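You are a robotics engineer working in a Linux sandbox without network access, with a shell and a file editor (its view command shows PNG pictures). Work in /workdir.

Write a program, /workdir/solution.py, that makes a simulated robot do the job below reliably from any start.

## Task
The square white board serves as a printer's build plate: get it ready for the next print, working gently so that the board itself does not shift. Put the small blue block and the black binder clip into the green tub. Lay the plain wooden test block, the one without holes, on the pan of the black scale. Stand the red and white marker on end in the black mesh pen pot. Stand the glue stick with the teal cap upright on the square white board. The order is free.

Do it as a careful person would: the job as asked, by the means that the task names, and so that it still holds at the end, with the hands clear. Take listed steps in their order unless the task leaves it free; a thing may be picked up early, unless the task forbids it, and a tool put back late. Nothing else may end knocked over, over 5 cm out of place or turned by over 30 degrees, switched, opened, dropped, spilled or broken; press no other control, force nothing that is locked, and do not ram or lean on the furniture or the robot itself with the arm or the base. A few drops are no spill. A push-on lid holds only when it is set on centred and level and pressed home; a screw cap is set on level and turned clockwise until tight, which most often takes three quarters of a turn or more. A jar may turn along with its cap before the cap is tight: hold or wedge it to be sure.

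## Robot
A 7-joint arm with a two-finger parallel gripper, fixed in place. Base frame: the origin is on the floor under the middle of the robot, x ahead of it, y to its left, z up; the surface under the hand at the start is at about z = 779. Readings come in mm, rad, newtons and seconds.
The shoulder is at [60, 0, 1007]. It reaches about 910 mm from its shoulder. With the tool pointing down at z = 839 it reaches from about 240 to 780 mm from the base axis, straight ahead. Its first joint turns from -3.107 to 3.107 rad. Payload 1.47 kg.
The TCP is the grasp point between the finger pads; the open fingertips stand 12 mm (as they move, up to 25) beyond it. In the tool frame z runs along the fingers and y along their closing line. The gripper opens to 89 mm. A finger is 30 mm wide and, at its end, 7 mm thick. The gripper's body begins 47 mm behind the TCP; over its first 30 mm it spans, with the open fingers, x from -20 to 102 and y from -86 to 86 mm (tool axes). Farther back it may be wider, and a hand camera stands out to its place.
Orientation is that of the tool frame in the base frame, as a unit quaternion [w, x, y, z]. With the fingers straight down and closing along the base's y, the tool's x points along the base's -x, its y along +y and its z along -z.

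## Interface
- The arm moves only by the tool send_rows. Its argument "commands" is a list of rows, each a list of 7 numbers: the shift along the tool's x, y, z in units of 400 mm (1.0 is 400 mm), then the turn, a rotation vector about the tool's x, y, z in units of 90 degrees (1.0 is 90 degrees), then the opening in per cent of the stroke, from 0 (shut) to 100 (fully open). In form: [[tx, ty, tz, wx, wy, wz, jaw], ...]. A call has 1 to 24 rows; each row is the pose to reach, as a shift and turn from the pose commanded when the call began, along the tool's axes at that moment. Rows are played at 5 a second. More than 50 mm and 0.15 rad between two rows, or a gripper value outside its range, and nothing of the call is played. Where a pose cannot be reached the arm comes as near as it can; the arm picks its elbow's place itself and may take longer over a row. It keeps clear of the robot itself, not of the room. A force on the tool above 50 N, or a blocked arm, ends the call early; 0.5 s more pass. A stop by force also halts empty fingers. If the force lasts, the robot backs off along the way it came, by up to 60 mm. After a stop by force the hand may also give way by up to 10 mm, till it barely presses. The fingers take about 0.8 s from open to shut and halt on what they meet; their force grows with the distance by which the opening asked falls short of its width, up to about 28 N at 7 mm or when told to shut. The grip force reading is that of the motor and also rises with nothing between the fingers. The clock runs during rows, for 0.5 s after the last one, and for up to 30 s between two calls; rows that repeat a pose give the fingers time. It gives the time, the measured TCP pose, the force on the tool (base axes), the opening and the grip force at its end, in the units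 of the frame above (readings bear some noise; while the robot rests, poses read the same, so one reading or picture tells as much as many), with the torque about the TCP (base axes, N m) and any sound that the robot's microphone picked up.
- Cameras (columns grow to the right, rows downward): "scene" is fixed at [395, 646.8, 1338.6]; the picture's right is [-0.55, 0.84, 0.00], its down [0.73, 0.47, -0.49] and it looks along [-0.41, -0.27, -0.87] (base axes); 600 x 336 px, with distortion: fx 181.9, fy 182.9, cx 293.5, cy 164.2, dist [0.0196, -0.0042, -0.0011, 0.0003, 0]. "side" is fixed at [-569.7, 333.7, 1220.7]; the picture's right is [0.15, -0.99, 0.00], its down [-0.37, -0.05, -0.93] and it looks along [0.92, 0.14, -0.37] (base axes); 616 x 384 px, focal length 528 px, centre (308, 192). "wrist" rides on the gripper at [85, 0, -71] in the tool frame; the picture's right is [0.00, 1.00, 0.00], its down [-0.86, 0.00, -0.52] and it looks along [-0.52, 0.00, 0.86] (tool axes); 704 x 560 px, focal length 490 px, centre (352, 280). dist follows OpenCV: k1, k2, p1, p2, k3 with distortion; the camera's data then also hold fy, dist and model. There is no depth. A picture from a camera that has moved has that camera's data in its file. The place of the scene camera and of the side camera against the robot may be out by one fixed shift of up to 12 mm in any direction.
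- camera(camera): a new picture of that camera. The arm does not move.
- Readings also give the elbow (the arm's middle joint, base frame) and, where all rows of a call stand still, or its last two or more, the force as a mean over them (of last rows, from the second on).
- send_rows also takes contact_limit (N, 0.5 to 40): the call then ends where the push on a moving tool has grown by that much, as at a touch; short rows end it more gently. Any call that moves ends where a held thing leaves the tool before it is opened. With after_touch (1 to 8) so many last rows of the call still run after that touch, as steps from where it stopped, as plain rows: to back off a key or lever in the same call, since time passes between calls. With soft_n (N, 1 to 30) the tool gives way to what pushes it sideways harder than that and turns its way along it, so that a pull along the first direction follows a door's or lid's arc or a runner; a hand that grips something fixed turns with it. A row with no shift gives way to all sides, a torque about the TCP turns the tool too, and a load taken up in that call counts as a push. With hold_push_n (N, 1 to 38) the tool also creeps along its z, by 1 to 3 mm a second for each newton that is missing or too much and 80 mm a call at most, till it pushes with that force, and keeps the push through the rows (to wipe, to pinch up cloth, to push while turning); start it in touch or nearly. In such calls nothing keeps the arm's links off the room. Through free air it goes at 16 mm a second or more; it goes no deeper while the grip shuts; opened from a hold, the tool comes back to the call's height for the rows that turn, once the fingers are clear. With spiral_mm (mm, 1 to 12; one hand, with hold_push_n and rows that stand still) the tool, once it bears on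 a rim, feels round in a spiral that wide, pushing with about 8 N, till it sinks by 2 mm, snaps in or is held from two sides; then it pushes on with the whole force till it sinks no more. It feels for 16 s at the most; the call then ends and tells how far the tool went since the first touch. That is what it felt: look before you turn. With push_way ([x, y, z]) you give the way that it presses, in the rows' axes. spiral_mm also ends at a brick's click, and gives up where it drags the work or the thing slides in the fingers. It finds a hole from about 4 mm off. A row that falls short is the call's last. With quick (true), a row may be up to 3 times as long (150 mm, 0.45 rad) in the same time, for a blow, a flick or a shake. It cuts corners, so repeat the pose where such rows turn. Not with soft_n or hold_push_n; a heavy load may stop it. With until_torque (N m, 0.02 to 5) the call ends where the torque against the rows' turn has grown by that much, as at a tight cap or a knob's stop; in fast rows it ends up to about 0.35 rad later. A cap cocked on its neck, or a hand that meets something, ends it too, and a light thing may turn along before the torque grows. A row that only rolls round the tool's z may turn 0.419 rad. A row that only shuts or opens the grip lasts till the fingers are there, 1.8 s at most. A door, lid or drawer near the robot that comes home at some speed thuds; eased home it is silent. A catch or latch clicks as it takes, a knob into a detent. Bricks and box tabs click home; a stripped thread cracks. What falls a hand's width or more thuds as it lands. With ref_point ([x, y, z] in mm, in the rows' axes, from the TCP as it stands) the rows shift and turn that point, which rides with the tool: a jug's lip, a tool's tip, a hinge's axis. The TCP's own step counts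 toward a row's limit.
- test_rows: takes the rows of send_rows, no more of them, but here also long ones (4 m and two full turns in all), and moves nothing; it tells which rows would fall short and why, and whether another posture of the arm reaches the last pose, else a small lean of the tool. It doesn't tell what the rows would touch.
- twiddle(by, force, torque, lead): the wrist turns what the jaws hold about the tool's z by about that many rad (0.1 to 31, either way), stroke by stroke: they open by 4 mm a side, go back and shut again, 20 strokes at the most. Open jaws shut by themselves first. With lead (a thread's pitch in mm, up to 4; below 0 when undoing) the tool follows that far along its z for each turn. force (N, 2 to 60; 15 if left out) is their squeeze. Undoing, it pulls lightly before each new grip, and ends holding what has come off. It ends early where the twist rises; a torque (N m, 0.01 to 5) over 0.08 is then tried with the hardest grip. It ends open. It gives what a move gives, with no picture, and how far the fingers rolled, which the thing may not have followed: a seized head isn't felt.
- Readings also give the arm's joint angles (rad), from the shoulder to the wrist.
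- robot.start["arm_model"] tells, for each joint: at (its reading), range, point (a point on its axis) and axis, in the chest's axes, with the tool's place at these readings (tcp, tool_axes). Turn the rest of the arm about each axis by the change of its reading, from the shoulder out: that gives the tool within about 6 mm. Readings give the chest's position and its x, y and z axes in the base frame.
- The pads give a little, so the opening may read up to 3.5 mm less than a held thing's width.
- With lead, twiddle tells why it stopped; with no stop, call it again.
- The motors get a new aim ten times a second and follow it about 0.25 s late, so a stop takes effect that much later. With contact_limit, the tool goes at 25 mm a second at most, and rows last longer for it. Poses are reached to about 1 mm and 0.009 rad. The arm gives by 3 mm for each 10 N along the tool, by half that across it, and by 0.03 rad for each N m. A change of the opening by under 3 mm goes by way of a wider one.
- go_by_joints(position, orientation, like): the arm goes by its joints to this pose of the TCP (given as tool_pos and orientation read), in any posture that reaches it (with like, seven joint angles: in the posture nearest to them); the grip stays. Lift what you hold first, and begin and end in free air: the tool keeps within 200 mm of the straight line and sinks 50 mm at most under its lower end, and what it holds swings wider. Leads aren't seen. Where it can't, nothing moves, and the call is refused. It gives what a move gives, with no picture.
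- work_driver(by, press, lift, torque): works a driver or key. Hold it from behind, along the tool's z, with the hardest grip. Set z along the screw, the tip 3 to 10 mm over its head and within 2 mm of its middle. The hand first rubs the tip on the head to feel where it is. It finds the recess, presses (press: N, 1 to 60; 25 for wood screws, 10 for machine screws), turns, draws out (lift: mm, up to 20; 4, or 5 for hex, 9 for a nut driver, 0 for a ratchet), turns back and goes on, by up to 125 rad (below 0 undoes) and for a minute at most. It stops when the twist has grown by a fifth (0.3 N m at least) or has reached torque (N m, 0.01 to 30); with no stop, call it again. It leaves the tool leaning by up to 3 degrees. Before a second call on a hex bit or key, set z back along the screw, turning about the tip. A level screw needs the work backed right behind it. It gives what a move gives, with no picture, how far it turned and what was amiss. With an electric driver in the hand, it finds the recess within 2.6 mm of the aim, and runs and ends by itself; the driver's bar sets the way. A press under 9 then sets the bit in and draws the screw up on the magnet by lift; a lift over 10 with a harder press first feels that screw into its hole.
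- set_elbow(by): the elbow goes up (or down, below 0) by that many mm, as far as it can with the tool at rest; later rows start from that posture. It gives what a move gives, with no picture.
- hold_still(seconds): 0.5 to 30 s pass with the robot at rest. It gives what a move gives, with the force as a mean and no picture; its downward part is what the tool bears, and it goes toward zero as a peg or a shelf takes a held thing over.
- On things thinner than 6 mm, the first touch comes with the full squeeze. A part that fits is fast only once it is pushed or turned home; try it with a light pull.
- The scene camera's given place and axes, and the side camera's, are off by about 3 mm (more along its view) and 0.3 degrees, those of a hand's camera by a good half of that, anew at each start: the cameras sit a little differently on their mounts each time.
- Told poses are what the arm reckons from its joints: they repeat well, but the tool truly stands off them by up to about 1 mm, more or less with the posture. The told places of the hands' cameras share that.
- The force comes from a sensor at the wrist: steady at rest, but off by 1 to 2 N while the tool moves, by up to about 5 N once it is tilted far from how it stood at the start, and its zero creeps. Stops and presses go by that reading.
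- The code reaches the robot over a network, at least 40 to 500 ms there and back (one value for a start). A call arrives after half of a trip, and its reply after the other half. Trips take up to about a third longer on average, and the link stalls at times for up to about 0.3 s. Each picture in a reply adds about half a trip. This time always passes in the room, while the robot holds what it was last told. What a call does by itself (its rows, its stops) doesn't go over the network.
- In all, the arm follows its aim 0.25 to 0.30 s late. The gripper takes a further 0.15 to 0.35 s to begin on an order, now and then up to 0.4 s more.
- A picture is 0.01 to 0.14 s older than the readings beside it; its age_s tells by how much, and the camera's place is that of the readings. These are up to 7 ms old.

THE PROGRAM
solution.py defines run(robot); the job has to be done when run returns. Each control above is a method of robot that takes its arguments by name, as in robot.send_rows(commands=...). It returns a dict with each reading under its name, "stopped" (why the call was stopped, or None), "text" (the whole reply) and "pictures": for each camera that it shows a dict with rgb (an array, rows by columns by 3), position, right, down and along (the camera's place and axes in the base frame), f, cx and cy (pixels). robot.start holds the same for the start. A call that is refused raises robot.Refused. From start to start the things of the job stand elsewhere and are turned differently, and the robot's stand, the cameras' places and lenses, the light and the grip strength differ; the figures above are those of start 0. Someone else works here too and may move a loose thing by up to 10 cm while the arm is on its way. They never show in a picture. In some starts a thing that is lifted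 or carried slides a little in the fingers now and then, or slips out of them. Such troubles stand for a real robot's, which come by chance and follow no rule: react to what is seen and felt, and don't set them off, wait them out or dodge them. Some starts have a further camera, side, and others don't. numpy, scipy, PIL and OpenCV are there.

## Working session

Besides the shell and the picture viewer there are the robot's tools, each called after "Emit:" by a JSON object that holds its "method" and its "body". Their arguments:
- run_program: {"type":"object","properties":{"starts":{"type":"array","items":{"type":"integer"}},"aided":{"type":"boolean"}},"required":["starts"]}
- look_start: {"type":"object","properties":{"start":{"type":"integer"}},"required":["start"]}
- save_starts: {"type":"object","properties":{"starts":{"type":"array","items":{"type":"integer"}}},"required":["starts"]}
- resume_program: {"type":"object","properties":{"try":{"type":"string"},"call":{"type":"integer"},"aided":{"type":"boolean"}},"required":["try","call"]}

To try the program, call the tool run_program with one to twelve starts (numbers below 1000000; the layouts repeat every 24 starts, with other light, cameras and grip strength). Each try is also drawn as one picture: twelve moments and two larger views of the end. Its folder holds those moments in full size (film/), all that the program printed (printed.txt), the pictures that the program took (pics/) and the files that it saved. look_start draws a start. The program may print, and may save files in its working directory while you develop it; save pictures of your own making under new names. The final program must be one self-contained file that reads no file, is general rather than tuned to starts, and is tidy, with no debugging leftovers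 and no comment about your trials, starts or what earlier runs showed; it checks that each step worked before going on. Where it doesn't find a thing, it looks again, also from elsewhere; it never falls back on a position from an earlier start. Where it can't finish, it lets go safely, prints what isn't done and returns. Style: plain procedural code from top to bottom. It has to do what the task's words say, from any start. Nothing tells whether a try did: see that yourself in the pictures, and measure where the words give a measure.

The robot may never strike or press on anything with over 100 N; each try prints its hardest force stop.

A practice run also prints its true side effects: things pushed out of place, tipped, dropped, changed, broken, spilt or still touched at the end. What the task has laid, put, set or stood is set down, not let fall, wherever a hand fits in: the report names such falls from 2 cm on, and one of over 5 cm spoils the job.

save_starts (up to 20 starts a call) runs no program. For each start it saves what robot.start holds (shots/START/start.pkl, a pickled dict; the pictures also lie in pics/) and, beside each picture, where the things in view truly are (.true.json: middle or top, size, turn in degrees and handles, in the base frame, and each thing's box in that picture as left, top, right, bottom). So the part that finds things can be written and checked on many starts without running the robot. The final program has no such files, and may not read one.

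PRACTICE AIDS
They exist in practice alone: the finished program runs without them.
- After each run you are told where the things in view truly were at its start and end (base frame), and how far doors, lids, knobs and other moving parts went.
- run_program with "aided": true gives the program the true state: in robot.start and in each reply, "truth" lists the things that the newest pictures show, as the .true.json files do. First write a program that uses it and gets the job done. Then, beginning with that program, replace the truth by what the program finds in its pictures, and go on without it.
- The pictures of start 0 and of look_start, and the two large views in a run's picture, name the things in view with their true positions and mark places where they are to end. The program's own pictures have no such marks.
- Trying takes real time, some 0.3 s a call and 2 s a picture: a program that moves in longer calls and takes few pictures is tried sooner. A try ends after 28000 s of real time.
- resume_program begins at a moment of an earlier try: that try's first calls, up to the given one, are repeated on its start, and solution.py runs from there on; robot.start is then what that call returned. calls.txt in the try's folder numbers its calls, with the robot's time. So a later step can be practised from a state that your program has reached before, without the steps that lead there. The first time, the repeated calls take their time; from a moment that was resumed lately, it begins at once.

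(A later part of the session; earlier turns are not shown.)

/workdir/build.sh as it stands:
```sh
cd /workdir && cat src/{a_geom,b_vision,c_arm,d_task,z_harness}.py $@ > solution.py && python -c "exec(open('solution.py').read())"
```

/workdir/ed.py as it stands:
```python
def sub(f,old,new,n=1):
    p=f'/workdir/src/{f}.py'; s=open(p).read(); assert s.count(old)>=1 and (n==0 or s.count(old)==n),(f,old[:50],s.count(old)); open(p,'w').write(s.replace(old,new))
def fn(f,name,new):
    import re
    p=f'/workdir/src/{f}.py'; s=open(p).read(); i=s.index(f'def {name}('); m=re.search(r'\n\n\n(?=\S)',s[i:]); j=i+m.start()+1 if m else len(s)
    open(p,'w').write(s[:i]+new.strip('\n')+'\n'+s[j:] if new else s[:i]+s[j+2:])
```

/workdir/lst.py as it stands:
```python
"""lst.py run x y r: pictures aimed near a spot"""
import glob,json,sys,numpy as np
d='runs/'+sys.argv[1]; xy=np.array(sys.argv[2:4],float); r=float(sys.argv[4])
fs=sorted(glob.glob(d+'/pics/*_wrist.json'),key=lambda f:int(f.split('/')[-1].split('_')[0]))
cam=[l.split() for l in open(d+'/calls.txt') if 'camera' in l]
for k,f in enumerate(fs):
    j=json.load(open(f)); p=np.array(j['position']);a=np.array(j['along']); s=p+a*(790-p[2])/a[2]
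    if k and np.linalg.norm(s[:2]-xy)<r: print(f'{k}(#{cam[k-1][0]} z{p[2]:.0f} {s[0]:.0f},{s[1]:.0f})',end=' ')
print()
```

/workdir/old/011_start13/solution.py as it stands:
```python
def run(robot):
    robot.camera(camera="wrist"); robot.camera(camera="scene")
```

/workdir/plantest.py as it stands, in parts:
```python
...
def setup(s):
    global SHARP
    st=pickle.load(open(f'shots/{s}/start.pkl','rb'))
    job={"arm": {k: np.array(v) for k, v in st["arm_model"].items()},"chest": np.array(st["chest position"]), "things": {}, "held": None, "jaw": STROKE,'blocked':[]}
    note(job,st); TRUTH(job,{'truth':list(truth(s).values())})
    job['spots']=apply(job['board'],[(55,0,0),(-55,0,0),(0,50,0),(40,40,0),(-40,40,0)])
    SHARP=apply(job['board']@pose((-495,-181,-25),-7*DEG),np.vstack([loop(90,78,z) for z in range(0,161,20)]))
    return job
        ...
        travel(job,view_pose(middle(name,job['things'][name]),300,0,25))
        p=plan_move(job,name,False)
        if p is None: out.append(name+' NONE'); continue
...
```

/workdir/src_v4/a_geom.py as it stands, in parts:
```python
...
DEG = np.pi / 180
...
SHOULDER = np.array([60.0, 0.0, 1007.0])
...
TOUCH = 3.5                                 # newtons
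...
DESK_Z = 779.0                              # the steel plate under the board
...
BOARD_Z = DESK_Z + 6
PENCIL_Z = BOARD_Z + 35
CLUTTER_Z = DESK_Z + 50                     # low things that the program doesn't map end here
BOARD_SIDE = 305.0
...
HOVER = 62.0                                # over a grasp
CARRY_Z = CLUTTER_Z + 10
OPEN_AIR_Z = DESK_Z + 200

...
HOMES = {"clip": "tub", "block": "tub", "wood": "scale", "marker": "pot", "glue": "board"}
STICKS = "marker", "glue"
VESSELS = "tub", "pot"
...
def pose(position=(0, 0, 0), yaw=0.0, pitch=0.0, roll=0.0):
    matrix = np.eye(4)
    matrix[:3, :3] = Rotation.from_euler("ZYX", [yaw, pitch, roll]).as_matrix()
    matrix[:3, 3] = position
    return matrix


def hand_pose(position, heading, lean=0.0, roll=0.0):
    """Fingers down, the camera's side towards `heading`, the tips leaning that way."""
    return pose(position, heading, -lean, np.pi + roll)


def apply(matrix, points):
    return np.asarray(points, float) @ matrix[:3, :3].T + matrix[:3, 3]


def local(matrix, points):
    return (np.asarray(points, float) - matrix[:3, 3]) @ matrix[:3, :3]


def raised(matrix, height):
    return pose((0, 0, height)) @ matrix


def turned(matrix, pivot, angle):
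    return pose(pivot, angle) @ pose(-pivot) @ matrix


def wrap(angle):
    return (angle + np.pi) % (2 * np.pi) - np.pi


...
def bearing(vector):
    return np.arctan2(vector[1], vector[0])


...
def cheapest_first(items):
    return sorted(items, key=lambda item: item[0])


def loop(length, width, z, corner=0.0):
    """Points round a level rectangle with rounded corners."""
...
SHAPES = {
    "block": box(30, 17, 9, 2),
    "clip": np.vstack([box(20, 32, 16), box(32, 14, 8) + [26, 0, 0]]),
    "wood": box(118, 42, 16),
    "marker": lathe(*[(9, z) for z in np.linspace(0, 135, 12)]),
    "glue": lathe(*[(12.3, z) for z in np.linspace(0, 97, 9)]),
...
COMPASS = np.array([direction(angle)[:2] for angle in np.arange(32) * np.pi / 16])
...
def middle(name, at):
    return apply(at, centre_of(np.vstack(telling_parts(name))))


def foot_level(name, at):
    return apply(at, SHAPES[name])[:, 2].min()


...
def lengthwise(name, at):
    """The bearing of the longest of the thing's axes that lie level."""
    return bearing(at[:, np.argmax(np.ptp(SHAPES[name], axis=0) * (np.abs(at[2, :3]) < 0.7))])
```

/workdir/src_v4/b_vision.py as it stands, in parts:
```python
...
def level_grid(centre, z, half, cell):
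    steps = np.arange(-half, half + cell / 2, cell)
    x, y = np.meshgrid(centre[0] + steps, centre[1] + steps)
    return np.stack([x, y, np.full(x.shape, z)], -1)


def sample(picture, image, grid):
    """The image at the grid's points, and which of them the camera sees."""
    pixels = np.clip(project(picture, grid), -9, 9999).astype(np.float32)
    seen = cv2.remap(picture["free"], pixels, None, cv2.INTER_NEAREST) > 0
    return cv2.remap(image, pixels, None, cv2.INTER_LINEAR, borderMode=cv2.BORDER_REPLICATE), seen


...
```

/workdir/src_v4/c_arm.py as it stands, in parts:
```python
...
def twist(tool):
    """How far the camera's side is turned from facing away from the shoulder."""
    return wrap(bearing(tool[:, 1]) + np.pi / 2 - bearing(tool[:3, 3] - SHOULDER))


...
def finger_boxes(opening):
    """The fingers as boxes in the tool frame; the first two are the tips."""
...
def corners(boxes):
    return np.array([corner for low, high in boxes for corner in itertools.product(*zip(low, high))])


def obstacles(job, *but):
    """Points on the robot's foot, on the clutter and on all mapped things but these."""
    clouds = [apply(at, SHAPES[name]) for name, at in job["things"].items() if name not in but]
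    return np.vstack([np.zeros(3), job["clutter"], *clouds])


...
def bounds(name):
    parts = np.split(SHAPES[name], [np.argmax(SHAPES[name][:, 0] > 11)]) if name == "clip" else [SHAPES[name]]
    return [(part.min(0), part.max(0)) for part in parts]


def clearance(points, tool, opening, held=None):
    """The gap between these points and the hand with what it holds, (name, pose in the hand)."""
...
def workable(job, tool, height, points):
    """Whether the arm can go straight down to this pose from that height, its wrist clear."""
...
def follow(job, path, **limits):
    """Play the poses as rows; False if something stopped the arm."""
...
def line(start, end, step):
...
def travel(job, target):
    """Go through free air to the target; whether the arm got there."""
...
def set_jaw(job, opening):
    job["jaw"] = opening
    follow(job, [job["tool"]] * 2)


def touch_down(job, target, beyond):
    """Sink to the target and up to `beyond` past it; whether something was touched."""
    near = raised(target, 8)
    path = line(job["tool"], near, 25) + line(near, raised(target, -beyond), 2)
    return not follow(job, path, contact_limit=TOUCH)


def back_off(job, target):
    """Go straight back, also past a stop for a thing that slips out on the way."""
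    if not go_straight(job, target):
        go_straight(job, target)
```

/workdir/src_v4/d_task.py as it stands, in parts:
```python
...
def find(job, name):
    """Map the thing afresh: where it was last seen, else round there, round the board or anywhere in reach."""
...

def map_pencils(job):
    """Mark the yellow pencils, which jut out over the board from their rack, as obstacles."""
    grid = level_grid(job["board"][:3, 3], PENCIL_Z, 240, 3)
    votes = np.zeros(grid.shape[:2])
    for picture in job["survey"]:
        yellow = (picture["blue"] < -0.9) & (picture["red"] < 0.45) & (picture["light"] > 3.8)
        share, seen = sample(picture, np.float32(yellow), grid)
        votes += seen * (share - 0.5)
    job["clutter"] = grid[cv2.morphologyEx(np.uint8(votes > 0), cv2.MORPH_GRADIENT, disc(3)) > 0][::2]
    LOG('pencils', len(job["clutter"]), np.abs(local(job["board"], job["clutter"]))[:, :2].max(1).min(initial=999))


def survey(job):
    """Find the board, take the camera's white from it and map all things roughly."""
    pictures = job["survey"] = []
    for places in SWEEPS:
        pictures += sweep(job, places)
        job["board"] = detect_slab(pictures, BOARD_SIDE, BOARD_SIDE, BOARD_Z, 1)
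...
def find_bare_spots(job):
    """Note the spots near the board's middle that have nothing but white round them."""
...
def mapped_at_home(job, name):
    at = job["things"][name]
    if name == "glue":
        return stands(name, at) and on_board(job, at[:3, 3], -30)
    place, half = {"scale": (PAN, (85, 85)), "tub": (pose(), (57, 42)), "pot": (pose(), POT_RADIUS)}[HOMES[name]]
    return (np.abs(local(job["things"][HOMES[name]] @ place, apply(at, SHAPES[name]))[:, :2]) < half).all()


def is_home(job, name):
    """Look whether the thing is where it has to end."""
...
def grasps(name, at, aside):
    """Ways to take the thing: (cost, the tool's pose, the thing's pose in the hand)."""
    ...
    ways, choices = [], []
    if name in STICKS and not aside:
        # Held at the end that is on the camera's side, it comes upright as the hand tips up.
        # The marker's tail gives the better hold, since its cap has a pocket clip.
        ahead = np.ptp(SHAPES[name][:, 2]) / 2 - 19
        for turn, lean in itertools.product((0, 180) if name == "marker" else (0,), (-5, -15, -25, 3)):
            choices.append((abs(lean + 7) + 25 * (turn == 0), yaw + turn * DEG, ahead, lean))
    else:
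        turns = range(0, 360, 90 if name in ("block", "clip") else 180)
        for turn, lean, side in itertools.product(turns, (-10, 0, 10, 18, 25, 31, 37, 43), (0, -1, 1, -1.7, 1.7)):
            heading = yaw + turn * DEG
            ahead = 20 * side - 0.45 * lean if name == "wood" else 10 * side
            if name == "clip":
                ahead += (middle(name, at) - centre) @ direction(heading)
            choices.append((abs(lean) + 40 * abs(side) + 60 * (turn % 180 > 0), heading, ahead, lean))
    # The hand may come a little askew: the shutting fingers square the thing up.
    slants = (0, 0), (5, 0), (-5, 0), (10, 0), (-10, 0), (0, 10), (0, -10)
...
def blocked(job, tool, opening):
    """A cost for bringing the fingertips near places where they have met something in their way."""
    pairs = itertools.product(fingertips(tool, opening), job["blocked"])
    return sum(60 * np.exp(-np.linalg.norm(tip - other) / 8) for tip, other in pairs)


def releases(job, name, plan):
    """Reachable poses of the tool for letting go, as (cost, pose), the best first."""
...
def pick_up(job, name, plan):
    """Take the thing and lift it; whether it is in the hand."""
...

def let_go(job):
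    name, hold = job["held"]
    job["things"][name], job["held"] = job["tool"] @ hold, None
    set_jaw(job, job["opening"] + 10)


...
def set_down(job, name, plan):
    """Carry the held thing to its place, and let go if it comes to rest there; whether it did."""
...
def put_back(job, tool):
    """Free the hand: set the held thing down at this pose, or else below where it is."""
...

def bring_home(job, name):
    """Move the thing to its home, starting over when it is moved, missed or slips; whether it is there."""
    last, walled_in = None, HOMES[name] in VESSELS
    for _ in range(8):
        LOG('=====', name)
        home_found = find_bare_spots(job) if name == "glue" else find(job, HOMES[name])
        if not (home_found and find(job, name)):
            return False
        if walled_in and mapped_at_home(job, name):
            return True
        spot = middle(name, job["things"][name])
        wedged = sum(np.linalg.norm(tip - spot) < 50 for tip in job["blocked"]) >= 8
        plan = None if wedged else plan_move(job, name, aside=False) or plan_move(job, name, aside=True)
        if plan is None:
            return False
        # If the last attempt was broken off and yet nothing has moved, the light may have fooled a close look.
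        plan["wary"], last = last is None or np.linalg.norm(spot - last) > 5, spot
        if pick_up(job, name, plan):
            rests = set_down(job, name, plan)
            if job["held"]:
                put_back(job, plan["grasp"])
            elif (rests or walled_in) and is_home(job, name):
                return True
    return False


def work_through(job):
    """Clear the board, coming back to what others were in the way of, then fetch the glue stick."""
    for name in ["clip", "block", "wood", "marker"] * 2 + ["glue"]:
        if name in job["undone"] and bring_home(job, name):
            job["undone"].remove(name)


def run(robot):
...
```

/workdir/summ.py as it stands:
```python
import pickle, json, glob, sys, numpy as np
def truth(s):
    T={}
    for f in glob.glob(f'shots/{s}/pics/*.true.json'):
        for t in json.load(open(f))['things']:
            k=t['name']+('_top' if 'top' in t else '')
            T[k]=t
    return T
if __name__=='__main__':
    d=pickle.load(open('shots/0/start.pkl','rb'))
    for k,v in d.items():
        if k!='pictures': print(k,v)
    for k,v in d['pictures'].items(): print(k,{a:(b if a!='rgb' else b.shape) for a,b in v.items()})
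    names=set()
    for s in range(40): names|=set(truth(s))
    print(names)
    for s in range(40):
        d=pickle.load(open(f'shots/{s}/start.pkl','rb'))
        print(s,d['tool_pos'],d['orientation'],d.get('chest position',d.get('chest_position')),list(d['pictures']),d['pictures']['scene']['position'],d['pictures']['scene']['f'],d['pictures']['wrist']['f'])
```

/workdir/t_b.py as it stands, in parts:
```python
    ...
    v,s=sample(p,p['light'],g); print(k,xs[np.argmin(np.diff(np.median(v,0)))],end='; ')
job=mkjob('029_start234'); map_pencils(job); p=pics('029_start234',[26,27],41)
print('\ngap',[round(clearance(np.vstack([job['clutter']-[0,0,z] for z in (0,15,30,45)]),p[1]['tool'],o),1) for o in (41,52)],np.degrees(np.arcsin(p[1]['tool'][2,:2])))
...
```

View /workdir/v/a.jpg

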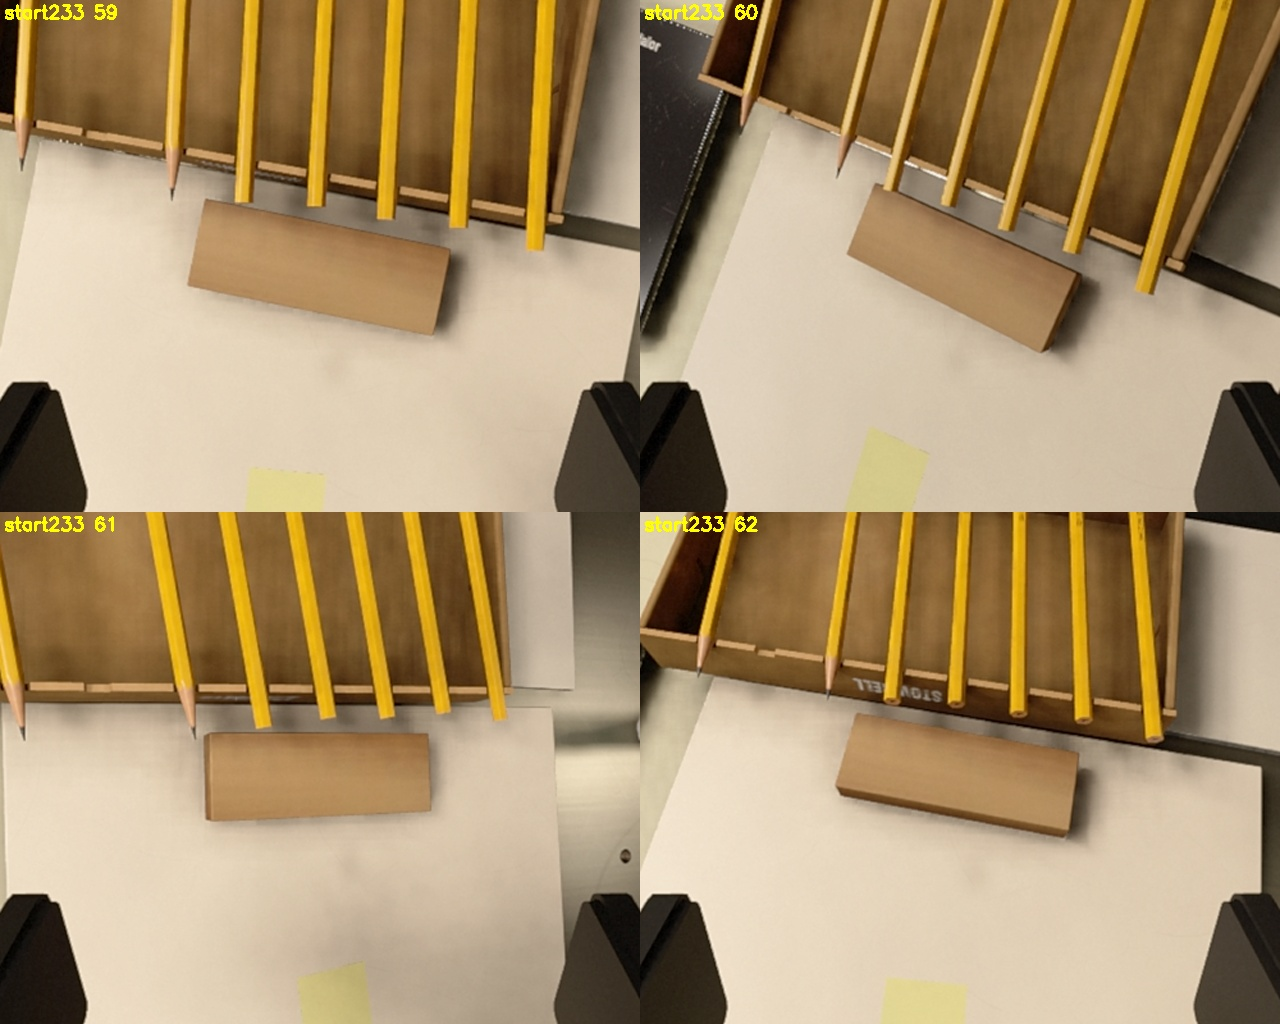

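```bash
cd /workdir && cat > e_drag.py <<'EOF'
from ed import *
sub('a_geom','''CARRY_Z = CLUTTER_Z + 10
''','''SKIM = 8.0                                  # over what it is about to touch
CARRY_Z = CLUTTER_Z + 10
''')
fn('c_arm','box_gap','''
def box_gap(points, boxes, most=30.0):
    low, high = np.array(boxes, float).transpose(1, 0, 2)[:, :, None]
    near = points[((points > low.min(0) - most) & (points < high.max(0) + most)).all(1)]
    return np.linalg.norm(np.maximum(np.maximum(low - near, near - high), 0), axis=2).min(initial=most)
''')
sub('c_arm','near = raised(target, 8)','near = raised(target, SKIM)')
fn('d_task','map_pencils','''
def map_pencils(job):
    """Mark the row of yellow pencils, which jut out over the board from their rack, as one wide obstacle."""
    cells = level_grid((0, 0), PENCIL_Z - BOARD_Z, 330, 3)
    votes = np.zeros(cells.shape[:2])
    for picture in job["survey"]:
        yellow = (picture["blue"] < -0.9) & (picture["red"] < 0.45) & (picture["light"] > 3.8)
        share, seen = sample(picture, np.float32(yellow), apply(job["board"], cells))
        votes += seen * (share - 0.4)
    count, patches = cv2.connectedComponents(cv2.morphologyEx(np.uint8(votes > 0), cv2.MORPH_CLOSE, np.ones((23, 23))))
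    if count > 1:
        row, margin = cells[patches == np.bincount(patches[patches > 0]).argmax()], [7, 7, 4]
        spans = zip(row.min(0) - margin, row.max(0) + margin)
        axes = [np.linspace(low, high, 2 + int((high - low) / 8.5)) for low, high in spans]
        job["clutter"] = apply(job["board"], list(itertools.product(*axes)))
    LOG('pencils', len(job["clutter"]), np.abs(local(job["board"], job["clutter"]))[:, :2].max(1).min(initial=999))
''')
sub('d_task','''turns = range(0, 360, 90 if name in ("block", "clip") else 180)''','''turns = range(0, 360, 90 if name == "block" else 180)''')
fn('d_task','pickups','''
def hindrances(job, name):
    """Points on what may keep the fingers from the thing."""
    at, points = job["things"][name], obstacles(job, name, "scale")
    if foot_level(name, at) > DESK_Z - 8:
        return points
    # It lies down on the bench, where the plate's edge runs flush with the board's, facing the scale.
    across = np.abs(local(job["board"], job["things"].get("scale", at)[:3, 3])).argmax()
    plate = level_grid(middle(name, at), BOARD_Z, 70, 3).reshape(-1, 3)
    return np.vstack([points, plate[np.abs(local(job["board"], plate)[:, across]) < BOARD_SIDE / 2 + 4]])


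def pickups(job, name, aside, room):
    """Reachable grasps that leave this much room round the hand, as (cost, plan), the best first."""
    at, points, ways = job["things"][name], hindrances(job, name), []
    # The hand comes straight down, so it can't get under anything.
    near = points[np.linalg.norm(points - middle(name, at), axis=1) < 150]
    points = np.vstack([points] + [near - [0, 0, drop] for drop in np.arange(15, HOVER, 15)])
    for (cost, tool, hold), slack in itertools.product(grasps(name, at, aside), (20, 9)):
        width = np.ptp(apply(hold, SHAPES[name])[:, 1])
        gap = clearance(points, tool, width + slack)
        if gap > room:
            plan = {"grasp": tool, "hold": hold, "width": width, "opening": width + slack, "aside": aside}
            ways.append((cost + 2 * (20 - slack) + 10 * max(0, 8 - gap) + blocked(job, tool, width + slack), plan))
    return (way for way in cheapest_first(ways) if workable(job, way[1]["grasp"], HOVER, points))
''')
fn('d_task','plan_move','''
def plan_move(job, name, room):
    """The best pair of a grasp and a way to let go at the home, or failing that aside, or None."""
    if sum(np.linalg.norm(tip - middle(name, job["things"][name])) < 50 for tip in job["blocked"]) >= 8:
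        LOG('NO PLAN wedged', name)
        return None
    for aside in (False, True):
        plans, dead_ends = [], []
        for cost, plan in pickups(job, name, aside, room):
            if any(np.allclose(plan["hold"], hold) for hold in dead_ends):
                continue
            more, plan["release"] = next(releases(job, name, plan), (None, None))
            if more is None:
                dead_ends.append(plan["hold"])
                continue
            plans.append((cost + more + 8 * abs(twist(plan["release"]) - twist(plan["grasp"])), plan))
            if len(plans) == 10:
                break
        LOG(name, 'cost', cheapest_first(plans)[0][0], 'lean/roll', np.degrees(np.arcsin(cheapest_first(plans)[0][1]["grasp"][2, :2])), cheapest_first(plans)[0][1]["opening"]) if plans else LOG('NO PLAN', name, aside, room)
        if plans:
            return cheapest_first(plans)[0][1]
    return None


def open_shifts(job, name):
    """Short slides that take the thing away from other things and from the board's edge, as (cost, shift)."""
    at = job["things"][name]
    edge = apply(job["board"], loop(BOARD_SIDE, BOARD_SIDE, 0))
    fence = np.vstack([hindrances(job, name), obstacles(job, name), edge])
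    fence[:, 2] = foot_level(name, at) + 4
    shifts = []
    for shift in 35 * np.c_[COMPASS[::2], np.zeros(16)]:
        gaps = [box_gap(local(step, fence), bounds(name), 45) for step in [at, *line(at, pose(shift) @ at, 8)]]
        if min(gaps) >= min(gaps[0], 4) and gaps[-1] > 12:
            shifts.append((-2 * gaps[-1], shift))
    return shifts


def plan_drag(job, name):
    """The tool's first and last pose for sliding the thing with the edge of the shut fingertips, or None."""
    at, points, ways = job["things"][name], hindrances(job, name), []
    top = np.r_[middle(name, at)[:2], apply(at, SHAPES[name])[:, 2].max()]
    slants = [(0, roll) for roll in (10, -10, 20, -20, 30, -30)] + [(lean, 0) for lean in (10, -10, 20, 30)]
    for (cost, shift), turn, (lean, roll) in itertools.product(open_shifts(job, name), (0, 90, 180, 270), slants):
        first = hand_pose((0, 0, 0), bearing(shift) + turn * DEG, lean * DEG, roll * DEG)
        tips = apply(first, corners(finger_boxes(0)[:2]))
        first[:3, 3] = top - tips[np.argsort(tips[:, 2])[:2]].mean(0)
        last = pose(shift) @ first
        path = [first, *line(last, raised(last, HOVER), 15), *line(raised(last, SKIM), raised(first, SKIM), 12)]
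        gap = min(clearance(points, tool, 0) for tool in path)
        if gap > 1:
            ways.append((cost + (abs(lean) + abs(roll)) / 2 + 5 * abs(twist(first)) + 60 / gap, (first, last)))
    reachable = (ends for _, ends in cheapest_first(ways) if all(workable(job, end, HOVER, points) for end in ends))
    return next(reachable, None)
''')
sub('d_task','''def let_go(job):''','''def drag_clear(job, name):
    """Slide a flat thing into the open with a light press on its top; whether the fingertips met it."""
    ends = None if name in STICKS else plan_drag(job, name)
    if ends is None:
        LOG('NO PLAN drag', name)
        return False
    first, last = ends
    LOG('DRAG', name, (last - first)[:3, 3], np.degrees(np.arcsin(first[2, :2])))
    set_jaw(job, 0)
    if not travel(job, raised(last, HOVER)):
        return False
    way_in = line(job["tool"], raised(last, SKIM), 25) + line(raised(last, SKIM), raised(first, SKIM), 25)
    met = follow(job, way_in, contact_limit=TOUCH) and touch_down(job, first, 5)
    if met:
        pressed = raised(job["tool"], -1)
        follow(job, [pressed] * 2)
        follow(job, line(pressed, pose((last - first)[:3, 3]) @ pressed, 4), contact_limit=2 * TOUCH)
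    back_off(job, raised(job["tool"], 4))
    back_off(job, raised(last, SKIM))
    back_off(job, raised(last, HOVER))
    return met


def let_go(job):''')
fn('d_task','bring_home','''
def bring_home(job, name, insist):
    """Move the thing to its home, starting over when it is moved, missed or slips; whether it is there.

    One that is hemmed in is left for later.  With `insist` it is slid clear, or else taken with little room.
    """
    last, drags, walled_in = None, 0, HOMES[name] in VESSELS
    for _ in range(8):
        LOG('=====', name)
        home_found = find_bare_spots(job) if name == "glue" else find(job, HOMES[name])
        if not (home_found and find(job, name)):
            return False
        if walled_in and mapped_at_home(job, name):
            return True
        plan = plan_move(job, name, room=3)
        if plan is None and insist:
            if drags < 3 and drag_clear(job, name):
                drags += 1
                continue
            plan = plan_move(job, name, room=1)
        if plan is None:
            return False
        # If the last attempt was broken off and yet nothing has moved, the light may have fooled a close look.
        spot = middle(name, job["things"][name])
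        plan["wary"], last = last is None or np.linalg.norm(spot - last) > 5, spot
        if pick_up(job, name, plan):
            rests = set_down(job, name, plan)
            if job["held"]:
                put_back(job, plan["grasp"])
            elif (rests or walled_in) and is_home(job, name):
                return True
    return False
''')
fn('d_task','work_through','''
def work_through(job):
    """Clear the board, coming back to what others were in the way of, then fetch the glue stick."""
    for insist, name in itertools.product((False, True), HOMES):
        if name in job["undone"] and (insist or name != "glue") and bring_home(job, name, insist):
            job["undone"].remove(name)
''')
EOF
python e_drag.py && bash build.sh && cat > t_drag.py <<'EOF'
exec(open('plantest.py').read().split("if __name__")[0])
def rack(job):
    b=job['board']; k=round(bearing(local(b,b[:3,3]*[2,2,1]))/(np.pi/2))
    sc=local(b,job['things']['scale'][:3,3])
    for k in range(4):
        B=b@pose(yaw=k*np.pi/2); s=local(B,job['things']['scale'][:3,3])
        if s[1]>200: break
    job['board']=B
    axes=[np.linspace(a,c,2+int((c-a)/8.5)) for a,c in ((134,337),(-95,175),(31,39))]
    job['clutter']=apply(B,list(itertools.product(*axes)))
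    return B
if __name__=='__main__':
  for s in range(24):
    job=setup(s); B=rack(job); out=[]
    for name in HOMES:
        t0=time.time(); at=job['things'][name]; p=plan_move(job,name,3)
        l=local(B,middle(name,at))
        out.append(f"{name[0]} ({l[0]:.0f},{l[1]:.0f},{np.degrees(wrap(lengthwise(name,at)-bearing(B[:,0]))):.0f}) "+('NONE' if p is None else f"g{clearance(hindrances(job,name),p['grasp'],p['opening']):.0f}"+'A'*p['aside']+'t'*int(p['opening']-p['width']<10)))
        if p: job['things'][name]=p['release']@p['hold']
    print(s,int(np.hypot(*(B[:2,3]-SHOULDER[:2]))),int(np.degrees(wrap(bearing(B[:,0])-bearing(B[:3,3]-SHOULDER)))),' | '.join(out))
EOF
time python t_drag.py
```

```text
0 600 -17 c (-97,-96,-8) g8 | b (-90,92,-91) g30 | w (69,60,-91) g10 | m (47,-57,-10) g15 | g (163,-245,112) g30
1 678 10 c (-114,-133,14) g30 | b (-90,92,-91) g30 | w (69,60,-91) g24 | m (30,-88,-132) g30 | g (-27,-313,179) g30
2 571 -14 c (-35,-62,172) g7 | b (-90,93,-91) g30 | w (69,60,-91) g12 | m (20,-113,-180) g30 | g (90,-198,38) g30
3 600 -17 c (77,-79,112) g8 | b (-90,92,-91) g30 | w (69,60,-91) g10 | m (-89,-98,174) g19 | g (-52,-315,89) g19
4 647 -16 c (34,-86,-65) g18 | b (-90,93,-91) g30 | w (70,60,-91) g7 | m (-81,-117,-144) g30 | g (107,-214,22) g30
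5 635 -11 c (-84,6,101) g30 | b (-90,94,-91) g30 | w (69,60,-91) g10 | m (-1,-76,38) g30 | g (121,-344,36) g30
6 668 1 c (-13,134,-177) g30 | b (-90,93,-91) g30 | w (70,60,-91) g23 | m (25,-80,-170) g30 | g (-74,-219,-111) g27
7 600 -17 c (-76,-137,-176) g26 | b (-90,92,-91) g30 | w (69,60,-91) g10 | m (50,-98,55) g30 | g (-244,-221,-104) g12
8 600 -17 c (-67,27,-94) g30 | b (-90,92,-91) g30 | w (69,60,-91) g10 | m (27,-94,-14) g30 | g (177,-192,-167) g30
9 571 -14 c (-39,111,46) g19 | b (-90,93,-91) g30 | w (69,60,-91) g12 | m (-107,-49,-67) g30 | g (110,-333,110) g30
10 571 -14 c (-101,-102,-122) g24 | b (-90,93,-91) g30 | w (69,60,-91) g12 | m (15,-91,35) g30 | g (223,-288,-180) g30
11 600 -17 c (-38,86,44) g10 | b (-90,92,-91) g30 | w (69,60,-91) g10 | m (-43,-95,26) g30 | g (184,-278,94) g23
12 540 -20 c (-111,19,-142) g30 | b (-90,93,-91) g30 | w (69,60,-91) g12 | m (-56,-98,33) g30 | g (104,-288,77) g30
13 635 -11 c (-112,-100,108) g30 | b (-90,94,-91) g30 | w (69,60,-91) g10 | m (43,-105,170) g21 | g (-226,-316,17) g22
14 647 -16 c (-72,-106,-141) g24 | b (-90,93,-91) g30 | w (70,60,-91) g7 | m (70,-91,-32) g30 | g (70,-324,74) g29
15 571 -14 c (-120,-46,98) g30 | b (-90,93,-91) g30 | w (69,60,-91) g12 | m (-81,-120,-151) g30 | g (105,-243,170) g30
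16 620 -12 c (-20,74,80) g28 | b (-90,93,-91) g30 | w (69,60,-91) g10 | m (62,-103,-150) g30 | g (-125,-318,-131) g30
17 635 -11 c (-1,72,-146) g17 | b (-90,94,-91) g30 | w (69,60,-91) g10 | m (-69,-91,-35) g30 | g (137,-239,-75) g30
18 540 -20 c (63,-97,-87) g19 | b (-90,93,-91) g30 | w (69,60,-91) g12 | m (-96,-113,-167) g25 | g (61,-209,109) g30
19 571 -14 c (-89,-117,-148) g27 | b (-90,93,-91) g30 | w (69,60,-91) g12 | m (27,-98,-96) g30 | g (4,-326,-175) g30
20 620 -12 c (-38,56,70) g16 | b (-90,93,-91) g30 | w (69,60,-91) g10 | m (19,-130,-16) g30 | g (-32,-251,-170) g30
21 600 -17 c (-18,138,-95) g30 | b (-90,92,-91) g30 | w (69,60,-91) g10 | m (-92,-68,149) g10 | g (-127,-322,159) g19
22 647 -16 c (63,-78,-12) g30 | b (-90,93,-91) g30 | w (70,60,-91) g7 | m (-41,-100,27) g30 | g (212,-293,25) g30
23 647 -16 c (71,-57,-33) g19 | b (-90,93,-91) g30 | w (70,60,-91) g7 | m (-68,-74,7) g30 | g (66,-348,-90) g30
real	2m15.245s
user	2m14.288s
sys	0m0.058s
```

```bash
cd /workdir && cat > t_drag2.py <<'EOF'
exec(open('t_drag.py').read().split("\nif __name__")[0])
rng=np.random.default_rng(int(sys.argv[1]))
for s in range(int(sys.argv[1]),24,2):
    out=[]
    for name in ('clip','block','wood','marker'):
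        job=setup(s); B=rack(job)
        for n in ('clip','block','wood','marker'):
            if n!=name: del job['things'][n]
        at=job['things'][name]
        if name!='wood': at=turned(at,middle(name,at),rng.uniform(0,7))
        L=local(B,apply(at,SHAPES[name])); far=rng.uniform(125,142)
        at=pose(B[:3,:3]@[far-L[:,0].max(),rng.uniform(-70,80)-L[:,1].mean(),0])@at; job['things'][name]=at
        r=f"{name[0]} {far:.0f}/{np.degrees(wrap(lengthwise(name,at)-bearing(B[:,0]))):.0f} "; t0=time.time()
        for k in range(3):
            p=plan_move(job,name,3)
            if p: r+='ok'+'A'*p['aside']; break
            e=None if name in STICKS else plan_drag(job,name)
            if e is None: r+='NODRAG '+('tight' if plan_move(job,name,1) else 'NONE'); break
            sh=(e[1]-e[0])[:3,3]; r+=f"D{np.degrees(bearing(sh@B[:3,:3])):.0f}{np.degrees(np.arcsin(e[0][2,:2])).round().astype(int).tolist()}g{clearance(job['clutter'],raised(e[0],SKIM),0):.0f} "
            job['things'][name]=pose(sh)@job['things'][name]
        out.append(r+f" {time.time()-t0:.0f}s")
    print(s,' | '.join(out),flush=True)
EOF
export OMP_NUM_THREADS=1; python t_drag2.py 0 > v/o0.txt & python t_drag2.py 1 > v/o1.txt; wait; cat v/o0.txt v/o1.txt
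```

```text
0 c 130/-113 D179[0, -10]g8 ok 4s | b 139/-84 NODRAG tight 12s | w 135/-91 D179[0, -10]g6 ok 6s | m 141/-152 ok 0s
2 c 140/173 ok 1s | b 128/-158 ok 4s | w 134/-91 D179[0, 10]g7 ok 5s | m 125/-10 ok 0s
4 c 136/-156 ok 2s | b 142/63 NODRAG NONE 14s | w 137/-91 D179[0, 20]g6 ok 5s | m 132/132 ok 0s
6 c 134/112 D179[0, -20]g6 ok 5s | b 140/104 NODRAG NONE 14s | w 131/-91 D179[0, 20]g12 ok 6s | m 135/-41 ok 0s
8 c 140/63 D179[10, 0]g12 ok 4s | b 126/159 ok 4s | w 138/-91 D179[20, 0]g10 ok 5s | m 126/-22 ok 0s
10 c 133/-62 okA 3s | b 126/2 ok 4s | w 128/-91 D179[-10, 0]g24 ok 5s | m 130/-92 NODRAG NONE 3s
12 c 141/-62 D179[-10, 0]g15 ok 5s | b 136/-49 D156[-10, 0]g5 ok 11s | w 132/-91 D-158[-10, 0]g17 ok 5s | m 132/-127 ok 1s
14 c 141/-102 NODRAG NONE 7s | b 133/-147 ok 4s | w 138/-91 D179[0, 20]g5 ok 6s | m 137/-97 NODRAG NONE 3s
16 c 137/126 D179[0, 20]g3 ok 5s | b 125/-63 ok 4s | w 142/-91 D179[0, 30]g2 ok 6s | m 142/-90 NODRAG NONE 4s
18 c 133/-117 D179[-10, 0]g16 ok 5s | b 141/-129 D179[-10, 0]g3 ok 10s | w 134/-91 D179[-10, 0]g18 ok 4s | m 126/-154 ok 0s
20 c 125/-44 ok 1s | b 138/-85 NODRAG tight 11s | w 141/-91 ok 1s | m 126/-39 ok 0s
22 c 141/161 NODRAG NONE 6s | b 129/13 ok 3s | w 129/-91 D179[0, 10]g14 ok 4s | m 135/143 ok 0s
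1 c 141/-141 NODRAG NONE 6s | b 130/-71 ok 4s | w 139/-91 D179[0, -20]g4 ok 5s | m 125/88 NODRAG NONE 3s
3 c 131/-32 ok 1s | b 133/31 ok 3s | w 132/-91 D179[0, 10]g9 ok 5s | m 138/-81 NODRAG NONE 3s
5 c 142/-64 D179[0, 20]g4 ok 5s | b 134/-160 ok 4s | w 128/-91 D-136[20, 0]g7 ok 5s | m 127/-115 ok 0s
7 c 135/136 D179[20, 0]g10 ok 5s | b 134/-75 ok 4s | w 126/-91 D179[0, -10]g15 ok 6s | m 135/37 ok 0s
9 c 134/23 ok 1s | b 128/-149 ok 5s | w 137/-91 D179[-10, 0]g10 ok 5s | m 139/10 ok 0s
11 c 140/77 D179[20, 0]g6 ok 6s | b 133/-99 ok 4s | w 125/-91 D179[0, -10]g16 ok 6s | m 139/-45 ok 0s
13 c 136/-166 ok 2s | b 128/-65 ok 4s | w 140/-91 D179[0, 20]g3 ok 5s | m 125/46 ok 0s
15 c 139/107 D-158[10, 0]g7 ok 6s | b 129/174 ok 4s | w 129/-91 D-158[0, -10]g11 ok 5s | m 139/-126 ok 1s
17 c 130/4 ok 1s | b 132/-19 ok 4s | w 129/-91 D179[0, 10]g13 ok 5s | m 136/7 ok 0s
19 c 136/143 D156[-10, 0]g8 ok 5s | b 136/-103 ok 4s | w 131/-91 D179[0, 10]g10 ok 5s | m 142/-17 ok 0s
21 c 126/8 ok 1s | b 137/-145 D179[10, 0]g4 ok 9s | w 131/-91 D179[0, -10]g9 ok 6s | m 133/56 ok 0s
23 c 137/-56 okA 3s | b 131/89 ok 4s | w 128/-91 D179[0, 10]g14 ok 6s | m 130/133 ok 0s
```

```bash
cd /workdir && python - <<'EOF'
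from ed import *
fn('d_task','plan_drag','''
def fingertip_on(spot, heading, lean, roll):
    """The pose in which the lowest edge of the shut fingertips rests on the spot."""
    tool = hand_pose((0, 0, 0), heading, lean, roll)
    tips = apply(tool, corners(finger_boxes(0)[:2]))
    return pose(spot - tips[tips[:, 2] < tips[:, 2].min() + 0.1].mean(0)) @ tool


def plan_drag(job, name):
    """The tool's first and last pose for sliding the thing by its top, or None."""
    at, points, ways = job["things"][name], hindrances(job, name), []
    top = np.r_[middle(name, at)[:2], apply(at, SHAPES[name])[:, 2].max()]
    slants = [(0, roll) for roll in (10, -10, 20, -20, 30, -30)] + [(lean, 0) for lean in (10, -10, 20, 30)]
    choices = itertools.product(open_shifts(job, name), (0, 0.25 if name == "wood" else 0.12), range(0, 360, 90), slants)
    for (cost, shift), ahead, turn, (lean, roll) in choices:
        first = fingertip_on(top + ahead * shift, bearing(shift) + turn * DEG, lean * DEG, roll * DEG)
        last = pose(shift) @ first
        path = [first, *line(last, raised(last, HOVER), 15), *line(raised(last, SKIM), raised(first, SKIM), 12)]
        gap = min(clearance(points, tool, 0) for tool in path)
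        if gap > 1:
            cost += 4 * (ahead > 0) + abs(lean + roll) / 2 + 5 * abs(twist(first)) + 90 / gap
            ways.append((cost, (first, last)))
    reachable = (ends for _, ends in cheapest_first(ways) if all(workable(job, end, HOVER, points) for end in ends))
    return next(reachable, None)
''')
EOF
bash build.sh; python - <<'EOF'
import re
for s in (234,226):
    print(open(f'/workdir/runs/029_start{s}/calls.txt').read()[:200])
EOF
```

```text
1 0.1 s test_rows
2 6.2 s send_rows
3 6.3 s test_rows
4 8.5 s send_rows
5 8.6 s camera
6 8.7 s test_rows
7 12.7 s send_rows
8 12.7 s camera
9 12.9 s test_rows
10 16.3 s send_rows
11 16.4 s camera
12 1
1 0.1 s test_rows
2 5.6 s send_rows
3 5.7 s camera
4 5.9 s test_rows
5 9.2 s send_rows
6 9.3 s camera
7 9.5 s test_rows
8 12.8 s send_rows
9 12.9 s camera
10 13.3 s test_rows
11 16.6 s send_rows
12 16
```

Emit:
{"method": "run_program", "body": {"starts": [233,234,226], "aided": true}}

```text
start 233: the program ran to its end; ended at 379 s after 296 calls; force stops 0; side effects: none; picture: runs/030_start233/film.png
truly, at the start (base frame, mm): small block eraser middle [269.0, 537.0, 789.0], turned -45.0 degrees; small parts tub middle [6.0, 590.0, 787.0], turned 97.0 degrees; binder clip middle [343.0, 572.0, 793.0], turned 170.0 degrees; wooden stop block middle [403.0, 629.0, 793.0], turned -45.0 degrees; kitchen scale pan top [253.0, 805.0, 778.0], turned -45.0 degrees; marker pen middle [416.0, 425.0, 794.0], turned 11.0 degrees; pen pot top [484.0, 194.0, 783.0], turned 50.0 degrees; glue stick middle [665.0, 470.0, 827.0], turned -29.0 degrees; square work board middle [398.0, 538.0, 782.0], turned -44.0 degrees; pen pot middle [484.0, 194.0, 828.0], turned 50.0 degrees; sticky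 note middle [390.0, 529.0, 785.0], turned -39.0 degrees; steel ruler middle [229.0, 412.0, 780.0], turned -45.0 degrees; thick cable connector middle [642.0, 255.0, 788.0], turned 72.0 degrees; thick black cable middle [505.0, 108.0, 753.0]; unsharpened pencil middle [614.0, 655.0, 820.0], turned -126.0 degrees; thin lead connector middle [722.0, 198.0, 784.0], turned 75.0 degrees
truly, at the end (base frame, mm): small block eraser middle [3.0, 620.0, 768.0], turned -83.0 degrees; small parts tub middle [6.0, 591.0, 787.0], turned 97.0 degrees; binder clip middle [8.0, 584.0, 772.0], turned 96.0 degrees; wooden stop block middle [254.0, 804.0, 786.0], turned -90.0 degrees; kitchen scale pan top [253.0, 805.0, 778.0], turned -45.0 degrees; marker pen middle [481.0, 186.0, 850.0], turned 86.0 degrees; pen pot top [484.0, 194.0, 783.0], turned 50.0 degrees; glue stick middle [417.0, 591.0, 833.0], turned -8.0 degrees; square work board middle [398.0, 538.0, 782.0], turned -44.0 degrees; sticky note middle [390.0, 529.0, 785.0], turned -39.0 degrees; unsharpened pencil middle [614.0, 655.0, 820.0], turned -126.0 degrees; unsharpened pencil middle [592.0, 681.0, 820.0], turned -126.0 degrees; unsharpened pencil middle [567.0, 702.0, 820.0], turned -126.0 degrees; unsharpened pencil middle [545.0, 723.0, 820.0], turned -126.0 degrees; unsharpened pencil middle [520.0, 742.0, 820.0], turned -126.0 degrees; pencil tray middle [525.0, 733.0, 802.0], turned -44.0 degrees
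truly, parts that move: sharpener rotor turns from 0 (shut) to 360 (open) degrees: -0 at the start, -0 to -0 on the way, -0 at the end; kitchen scale tare button slides from 0 (shut) to 2 (open) mm: -0 at the start, -0 to -0 on the way, -0 at the end

start 234: the program ran to its end; ended at 419 s after 325 calls; force stops 0; side effects: none; picture: runs/030_start234/film.png
truly, at the start (base frame, mm): small block eraser middle [470.0, 290.0, 789.0], turned -90.0 degrees; small parts tub middle [422.0, 466.0, 787.0], turned 31.0 degrees; binder clip middle [628.0, 88.0, 793.0], turned -176.0 degrees; wooden stop block middle [630.0, 260.0, 793.0], turned -90.0 degrees; kitchen scale pan top [648.0, 490.0, 778.0], turned -90.0 degrees; marker pen middle [468.0, 84.0, 794.0], turned -165.0 degrees; pen pot top [471.0, -31.0, 783.0], turned -103.0 degrees; glue stick middle [627.0, -9.0, 827.0], turned 111.0 degrees; square work board middle [562.0, 199.0, 782.0], turned -89.0 degrees; pen pot middle [471.0, -31.0, 828.0], turned -103.0 degrees; steel ruler middle [353.0, 229.0, 780.0], turned -90.0 degrees; thick cable connector middle [534.0, -174.0, 788.0], turned 27.0 degrees; sticky note middle [550.0, 198.0, 785.0], turned -84.0 degrees; thick black cable middle [334.0, -181.0, 753.0]
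truly, at the end (base frame, mm): small block eraser middle [447.0, 481.0, 768.0], turned 31.0 degrees; small parts tub middle [422.0, 466.0, 787.0], turned 31.0 degrees; binder clip middle [419.0, 458.0, 772.0], turned 31.0 degrees; wooden stop block middle [648.0, 489.0, 786.0], turned -105.0 degrees; kitchen scale pan top [648.0, 490.0, 778.0], turned -90.0 degrees; marker pen middle [464.0, -37.0, 850.0], turned 54.0 degrees; pen pot top [471.0, -31.0, 783.0], turned -103.0 degrees; glue stick middle [545.0, 253.0, 833.0], turned 140.0 degrees; square work board middle [561.0, 199.0, 782.0], turned -89.0 degrees; sticky note middle [550.0, 198.0, 785.0], turned -84.0 degrees; pen pot middle [471.0, -31.0, 828.0], turned -103.0 degrees; unsharpened pencil middle [797.0, 129.0, 820.0], turned -171.0 degrees; unsharpened pencil middle [798.0, 195.0, 820.0], turned -171.0 degrees; unsharpened pencil middle [800.0, 163.0, 820.0], turned -171.0 degrees; unsharpened pencil middle [797.0, 226.0, 820.0], turned -171.0 degrees; unsharpened pencil middle [792.0, 257.0, 820.0], turned -171.0 degrees
truly, parts that move: kitchen scale tare button slides from 0 (shut) to 2 (open) mm: -0 at the start, -0 to -0 on the way, -0 at the end

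start 226: the program ran to its end; ended at 619 s after 418 calls; force stops 0; side effects: none; picture: runs/030_start226/film.png
truly, at the start (base frame, mm): small block eraser middle [520.0, 240.0, 789.0], turned -90.0 degrees; small parts tub middle [358.0, 426.0, 787.0], turned -143.0 degrees; binder clip middle [505.0, 32.0, 793.0], turned 149.0 degrees; wooden stop block middle [680.0, 210.0, 793.0], turned -90.0 degrees; kitchen scale pan top [698.0, 440.0, 778.0], turned -90.0 degrees; marker pen middle [629.0, 58.0, 794.0], turned 36.0 degrees; pen pot top [370.0, -60.0, 783.0], turned 59.0 degrees; glue stick middle [840.0, -135.0, 827.0], turned -179.0 degrees; square work board middle [612.0, 149.0, 782.0], turned -89.0 degrees; steel ruler middle [403.0, 179.0, 780.0], turned -90.0 degrees; pen pot middle [370.0, -60.0, 828.0], turned 59.0 degrees; sticky note middle [600.0, 148.0, 785.0], turned -84.0 degrees; kitchen scale tare button middle [594.0, 385.0, 779.0], slid to -0.0 (shut 0.0, open 2.0)
truly, at the end (base frame, mm): small block eraser middle [380.0, 443.0, 768.0], turned 38.0 degrees; small parts tub middle [358.0, 426.0, 787.0], turned -143.0 degrees; binder clip middle [348.0, 426.0, 772.0], turned -142.0 degrees; wooden stop block middle [698.0, 437.0, 786.0], turned -120.0 degrees; kitchen scale pan top [698.0, 440.0, 778.0], turned -90.0 degrees; marker pen middle [369.0, -48.0, 850.0], turned -95.0 degrees; pen pot top [370.0, -60.0, 783.0], turned 59.0 degrees; glue stick middle [634.0, 208.0, 833.0], turned -149.0 degrees; square work board middle [612.0, 149.0, 782.0], turned -89.0 degrees; sticky note middle [600.0, 148.0, 785.0], turned -84.0 degrees; unsharpened pencil middle [848.0, 145.0, 820.0], turned -171.0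 degrees; unsharpened pencil middle [850.0, 113.0, 820.0], turned -171.0 degrees; unsharpened pencil middle [847.0, 79.0, 820.0], turned -171.0 degrees; unsharpened pencil middle [847.0, 176.0, 820.0], turned -171.0 degrees; unsharpened pencil middle [842.0, 207.0, 820.0], turned -171.0 degrees; sharpened pencil middle [837.0, 239.0, 820.0], turned -171.0 degrees
truly, parts that move: kitchen scale tare button slides from 0 (shut) to 2 (open) mm: -0 at the start, -0 to -0 on the way, -0 at the end; clamp lever turns from -3 (shut) to 75 (open) degrees: -3 at the start, -3 to -3 on the way, -3 at the end
```

```bash
cd /workdir && python judge.py runs/030 1500; for s in 233 234 226; do echo == $s; grep -n "true board\|true wood\|true clip\|DRAG\|cpu\|pencils" runs/030_start$s/log.txt | cut -c1-120 | head -30; done
```

```text
030_start226 ok 618.3 111 pics ['trim [1.3  1.98 0.79] 0.84 0.07'] err 1.2 
    GONE clip -0.14 | found clip [526. 100. 793.] BIGERR [-1.2, -7.9, 0.0] 0 1.38 1 | SLIP clip | NOT CARRIED clip | SLIP clip | SLIP wood | NOT CARRIED wood
030_start233 ok 378.7 82 pics ['trim [ 3.45 -0.12  2.09] 0.86 0.07'] err 0.8 
030_start234 ok 418.9 90 pics ['trim [-1.39 -0.64 -0.84] 0.78 0.07'] err 0.7 
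    GONE block 0.01
== 233
4:      true clip [343, 572, 793, 170, 0]
5:      true wood [403, 629, 793, -45, 0]
10:      true board [398, 538, 782, -44, 0]
38:pencils 1650 137.0
80:      true clip [345, 571, 794, 164, 1]
82:      true clip [343, 570, 855, 164, 1]
84:      true clip [292, 539, 847, 68, 1]
86:      true clip [7, 584, 835, 96, 1]
88:      true clip [8, 584, 773, 96, 1]
169:      true wood [404, 628, 854, -45, 0]
171:      true wood [255, 805, 846, -90, 0]
173:      true wood [254, 804, 786, -90, 0]
315:cpu 35.57
== 234
4:      true clip [628, 88, 793, -176, 0]
5:      true wood [630, 260, 793, -90, 0]
10:      true board [562, 199, 782, -89, 0]
39:pencils 1768 131.0
81:      true clip [629, 88, 794, -180, 0]
83:      true clip [629, 87, 855, -180, 1]
85:      true clip [534, 225, 848, 56, 0]
87:      true clip [498, 273, 847, 12, 0]
89:      true clip [417, 458, 835, 32, 1]
91:      true clip [419, 458, 773, 32, 0]
196:      true wood [629, 261, 855, -90, 0]
198:      true wood [650, 489, 847, -106, 0]
200:      true wood [649, 489, 786, -106, 0]
344:cpu 39.91
== 226
4:      true clip [505, 32, 793, 149, 0]
5:      true wood [680, 210, 793, -90, 0]
10:      true board [612, 149, 782, -89, 0]
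38:pencils 1700 134.0
76:      true clip [522, 93, 793, 160, 0]
107:      true clip [524, 93, 856, 160, 0]
109:      true clip [532, 122, 793, 168, 0]
148:      true clip [533, 121, 793, 165, 0]
175:      true clip [534, 120, 856, 165, 0]
177:      true clip [546, 207, 848, -173, 0]
179:      true clip [347, 425, 835, -142, 0]
181:      true clip [348, 426, 773, -142, 2]
184:      true clip [348, 426, 772, -142, 0]
265:      true wood [679, 210, 855, -90, 1]
267:      true wood [682, 276, 793, -96, 0]
291:      true wood [680, 276, 793, -96, 0]
293:      true wood [681, 276, 855, -96, 0]
295:      true wood [698, 437, 848, -120, 1]
297:      true wood [698, 437, 786, -120, 0]
445:cpu 45.92
```

```bash
cd /workdir && python lst.py 029_start234 670 120 70; sed -n 55,100p runs/029_start234/calls.txt | tr '\n' ';'
```

```text
18(#62 z1092 624,93) 19(#65 z1093 624,94) 20(#68 z944 627,91) 21(#71 z882 626,128) 24(#81 z1093 625,97) 25(#84 z1094 628,100) 26(#87 z972 702,169) 30(#102 z1093 688,170) 31(#105 z1093 689,174) 67(#242 z1092 705,164) 68(#245 z1094 704,163) 98(#341 z1094 705,162) 99(#344 z1093 705,164) 102(#353 z1093 705,158) 103(#356 z1093 704,160) 
55 91.3 s send_rows;56 91.4 s camera;57 91.6 s test_rows;58 93.5 s send_rows;59 93.6 s camera;60 93.7 s test_rows;61 96.9 s send_rows;62 97.0 s camera;63 97.7 s test_rows;64 99.8 s send_rows;65 99.9 s camera;66 104.3 s test_rows;67 108.5 s send_rows;68 108.6 s camera;69 112.9 s send_rows;70 113.7 s send_rows;71 113.8 s camera;72 115.3 s send_rows;73 115.4 s test_rows;74 119.3 s send_rows;75 119.4 s camera;76 119.5 s test_rows;77 122.3 s send_rows;78 122.4 s camera;79 122.5 s test_rows;80 125.7 s send_rows;81 125.8 s camera;82 126.6 s test_rows;83 128.6 s send_rows;84 128.7 s camera;85 136.1 s test_rows;86 139.6 s send_rows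;87 139.7 s camera;88 144.0 s send_rows;89 144.8 s send_rows;90 144.9 s camera;91 146.8 s send_rows;92 148.6 s send_rows;93 149.9 s send_rows;94 150.0 s test_rows;95 153.6 s send_rows;96 153.7 s camera;97 153.8 s test_rows;98 156.6 s send_rows;99 156.7 s camera;100 156.8 s test_rows;
```

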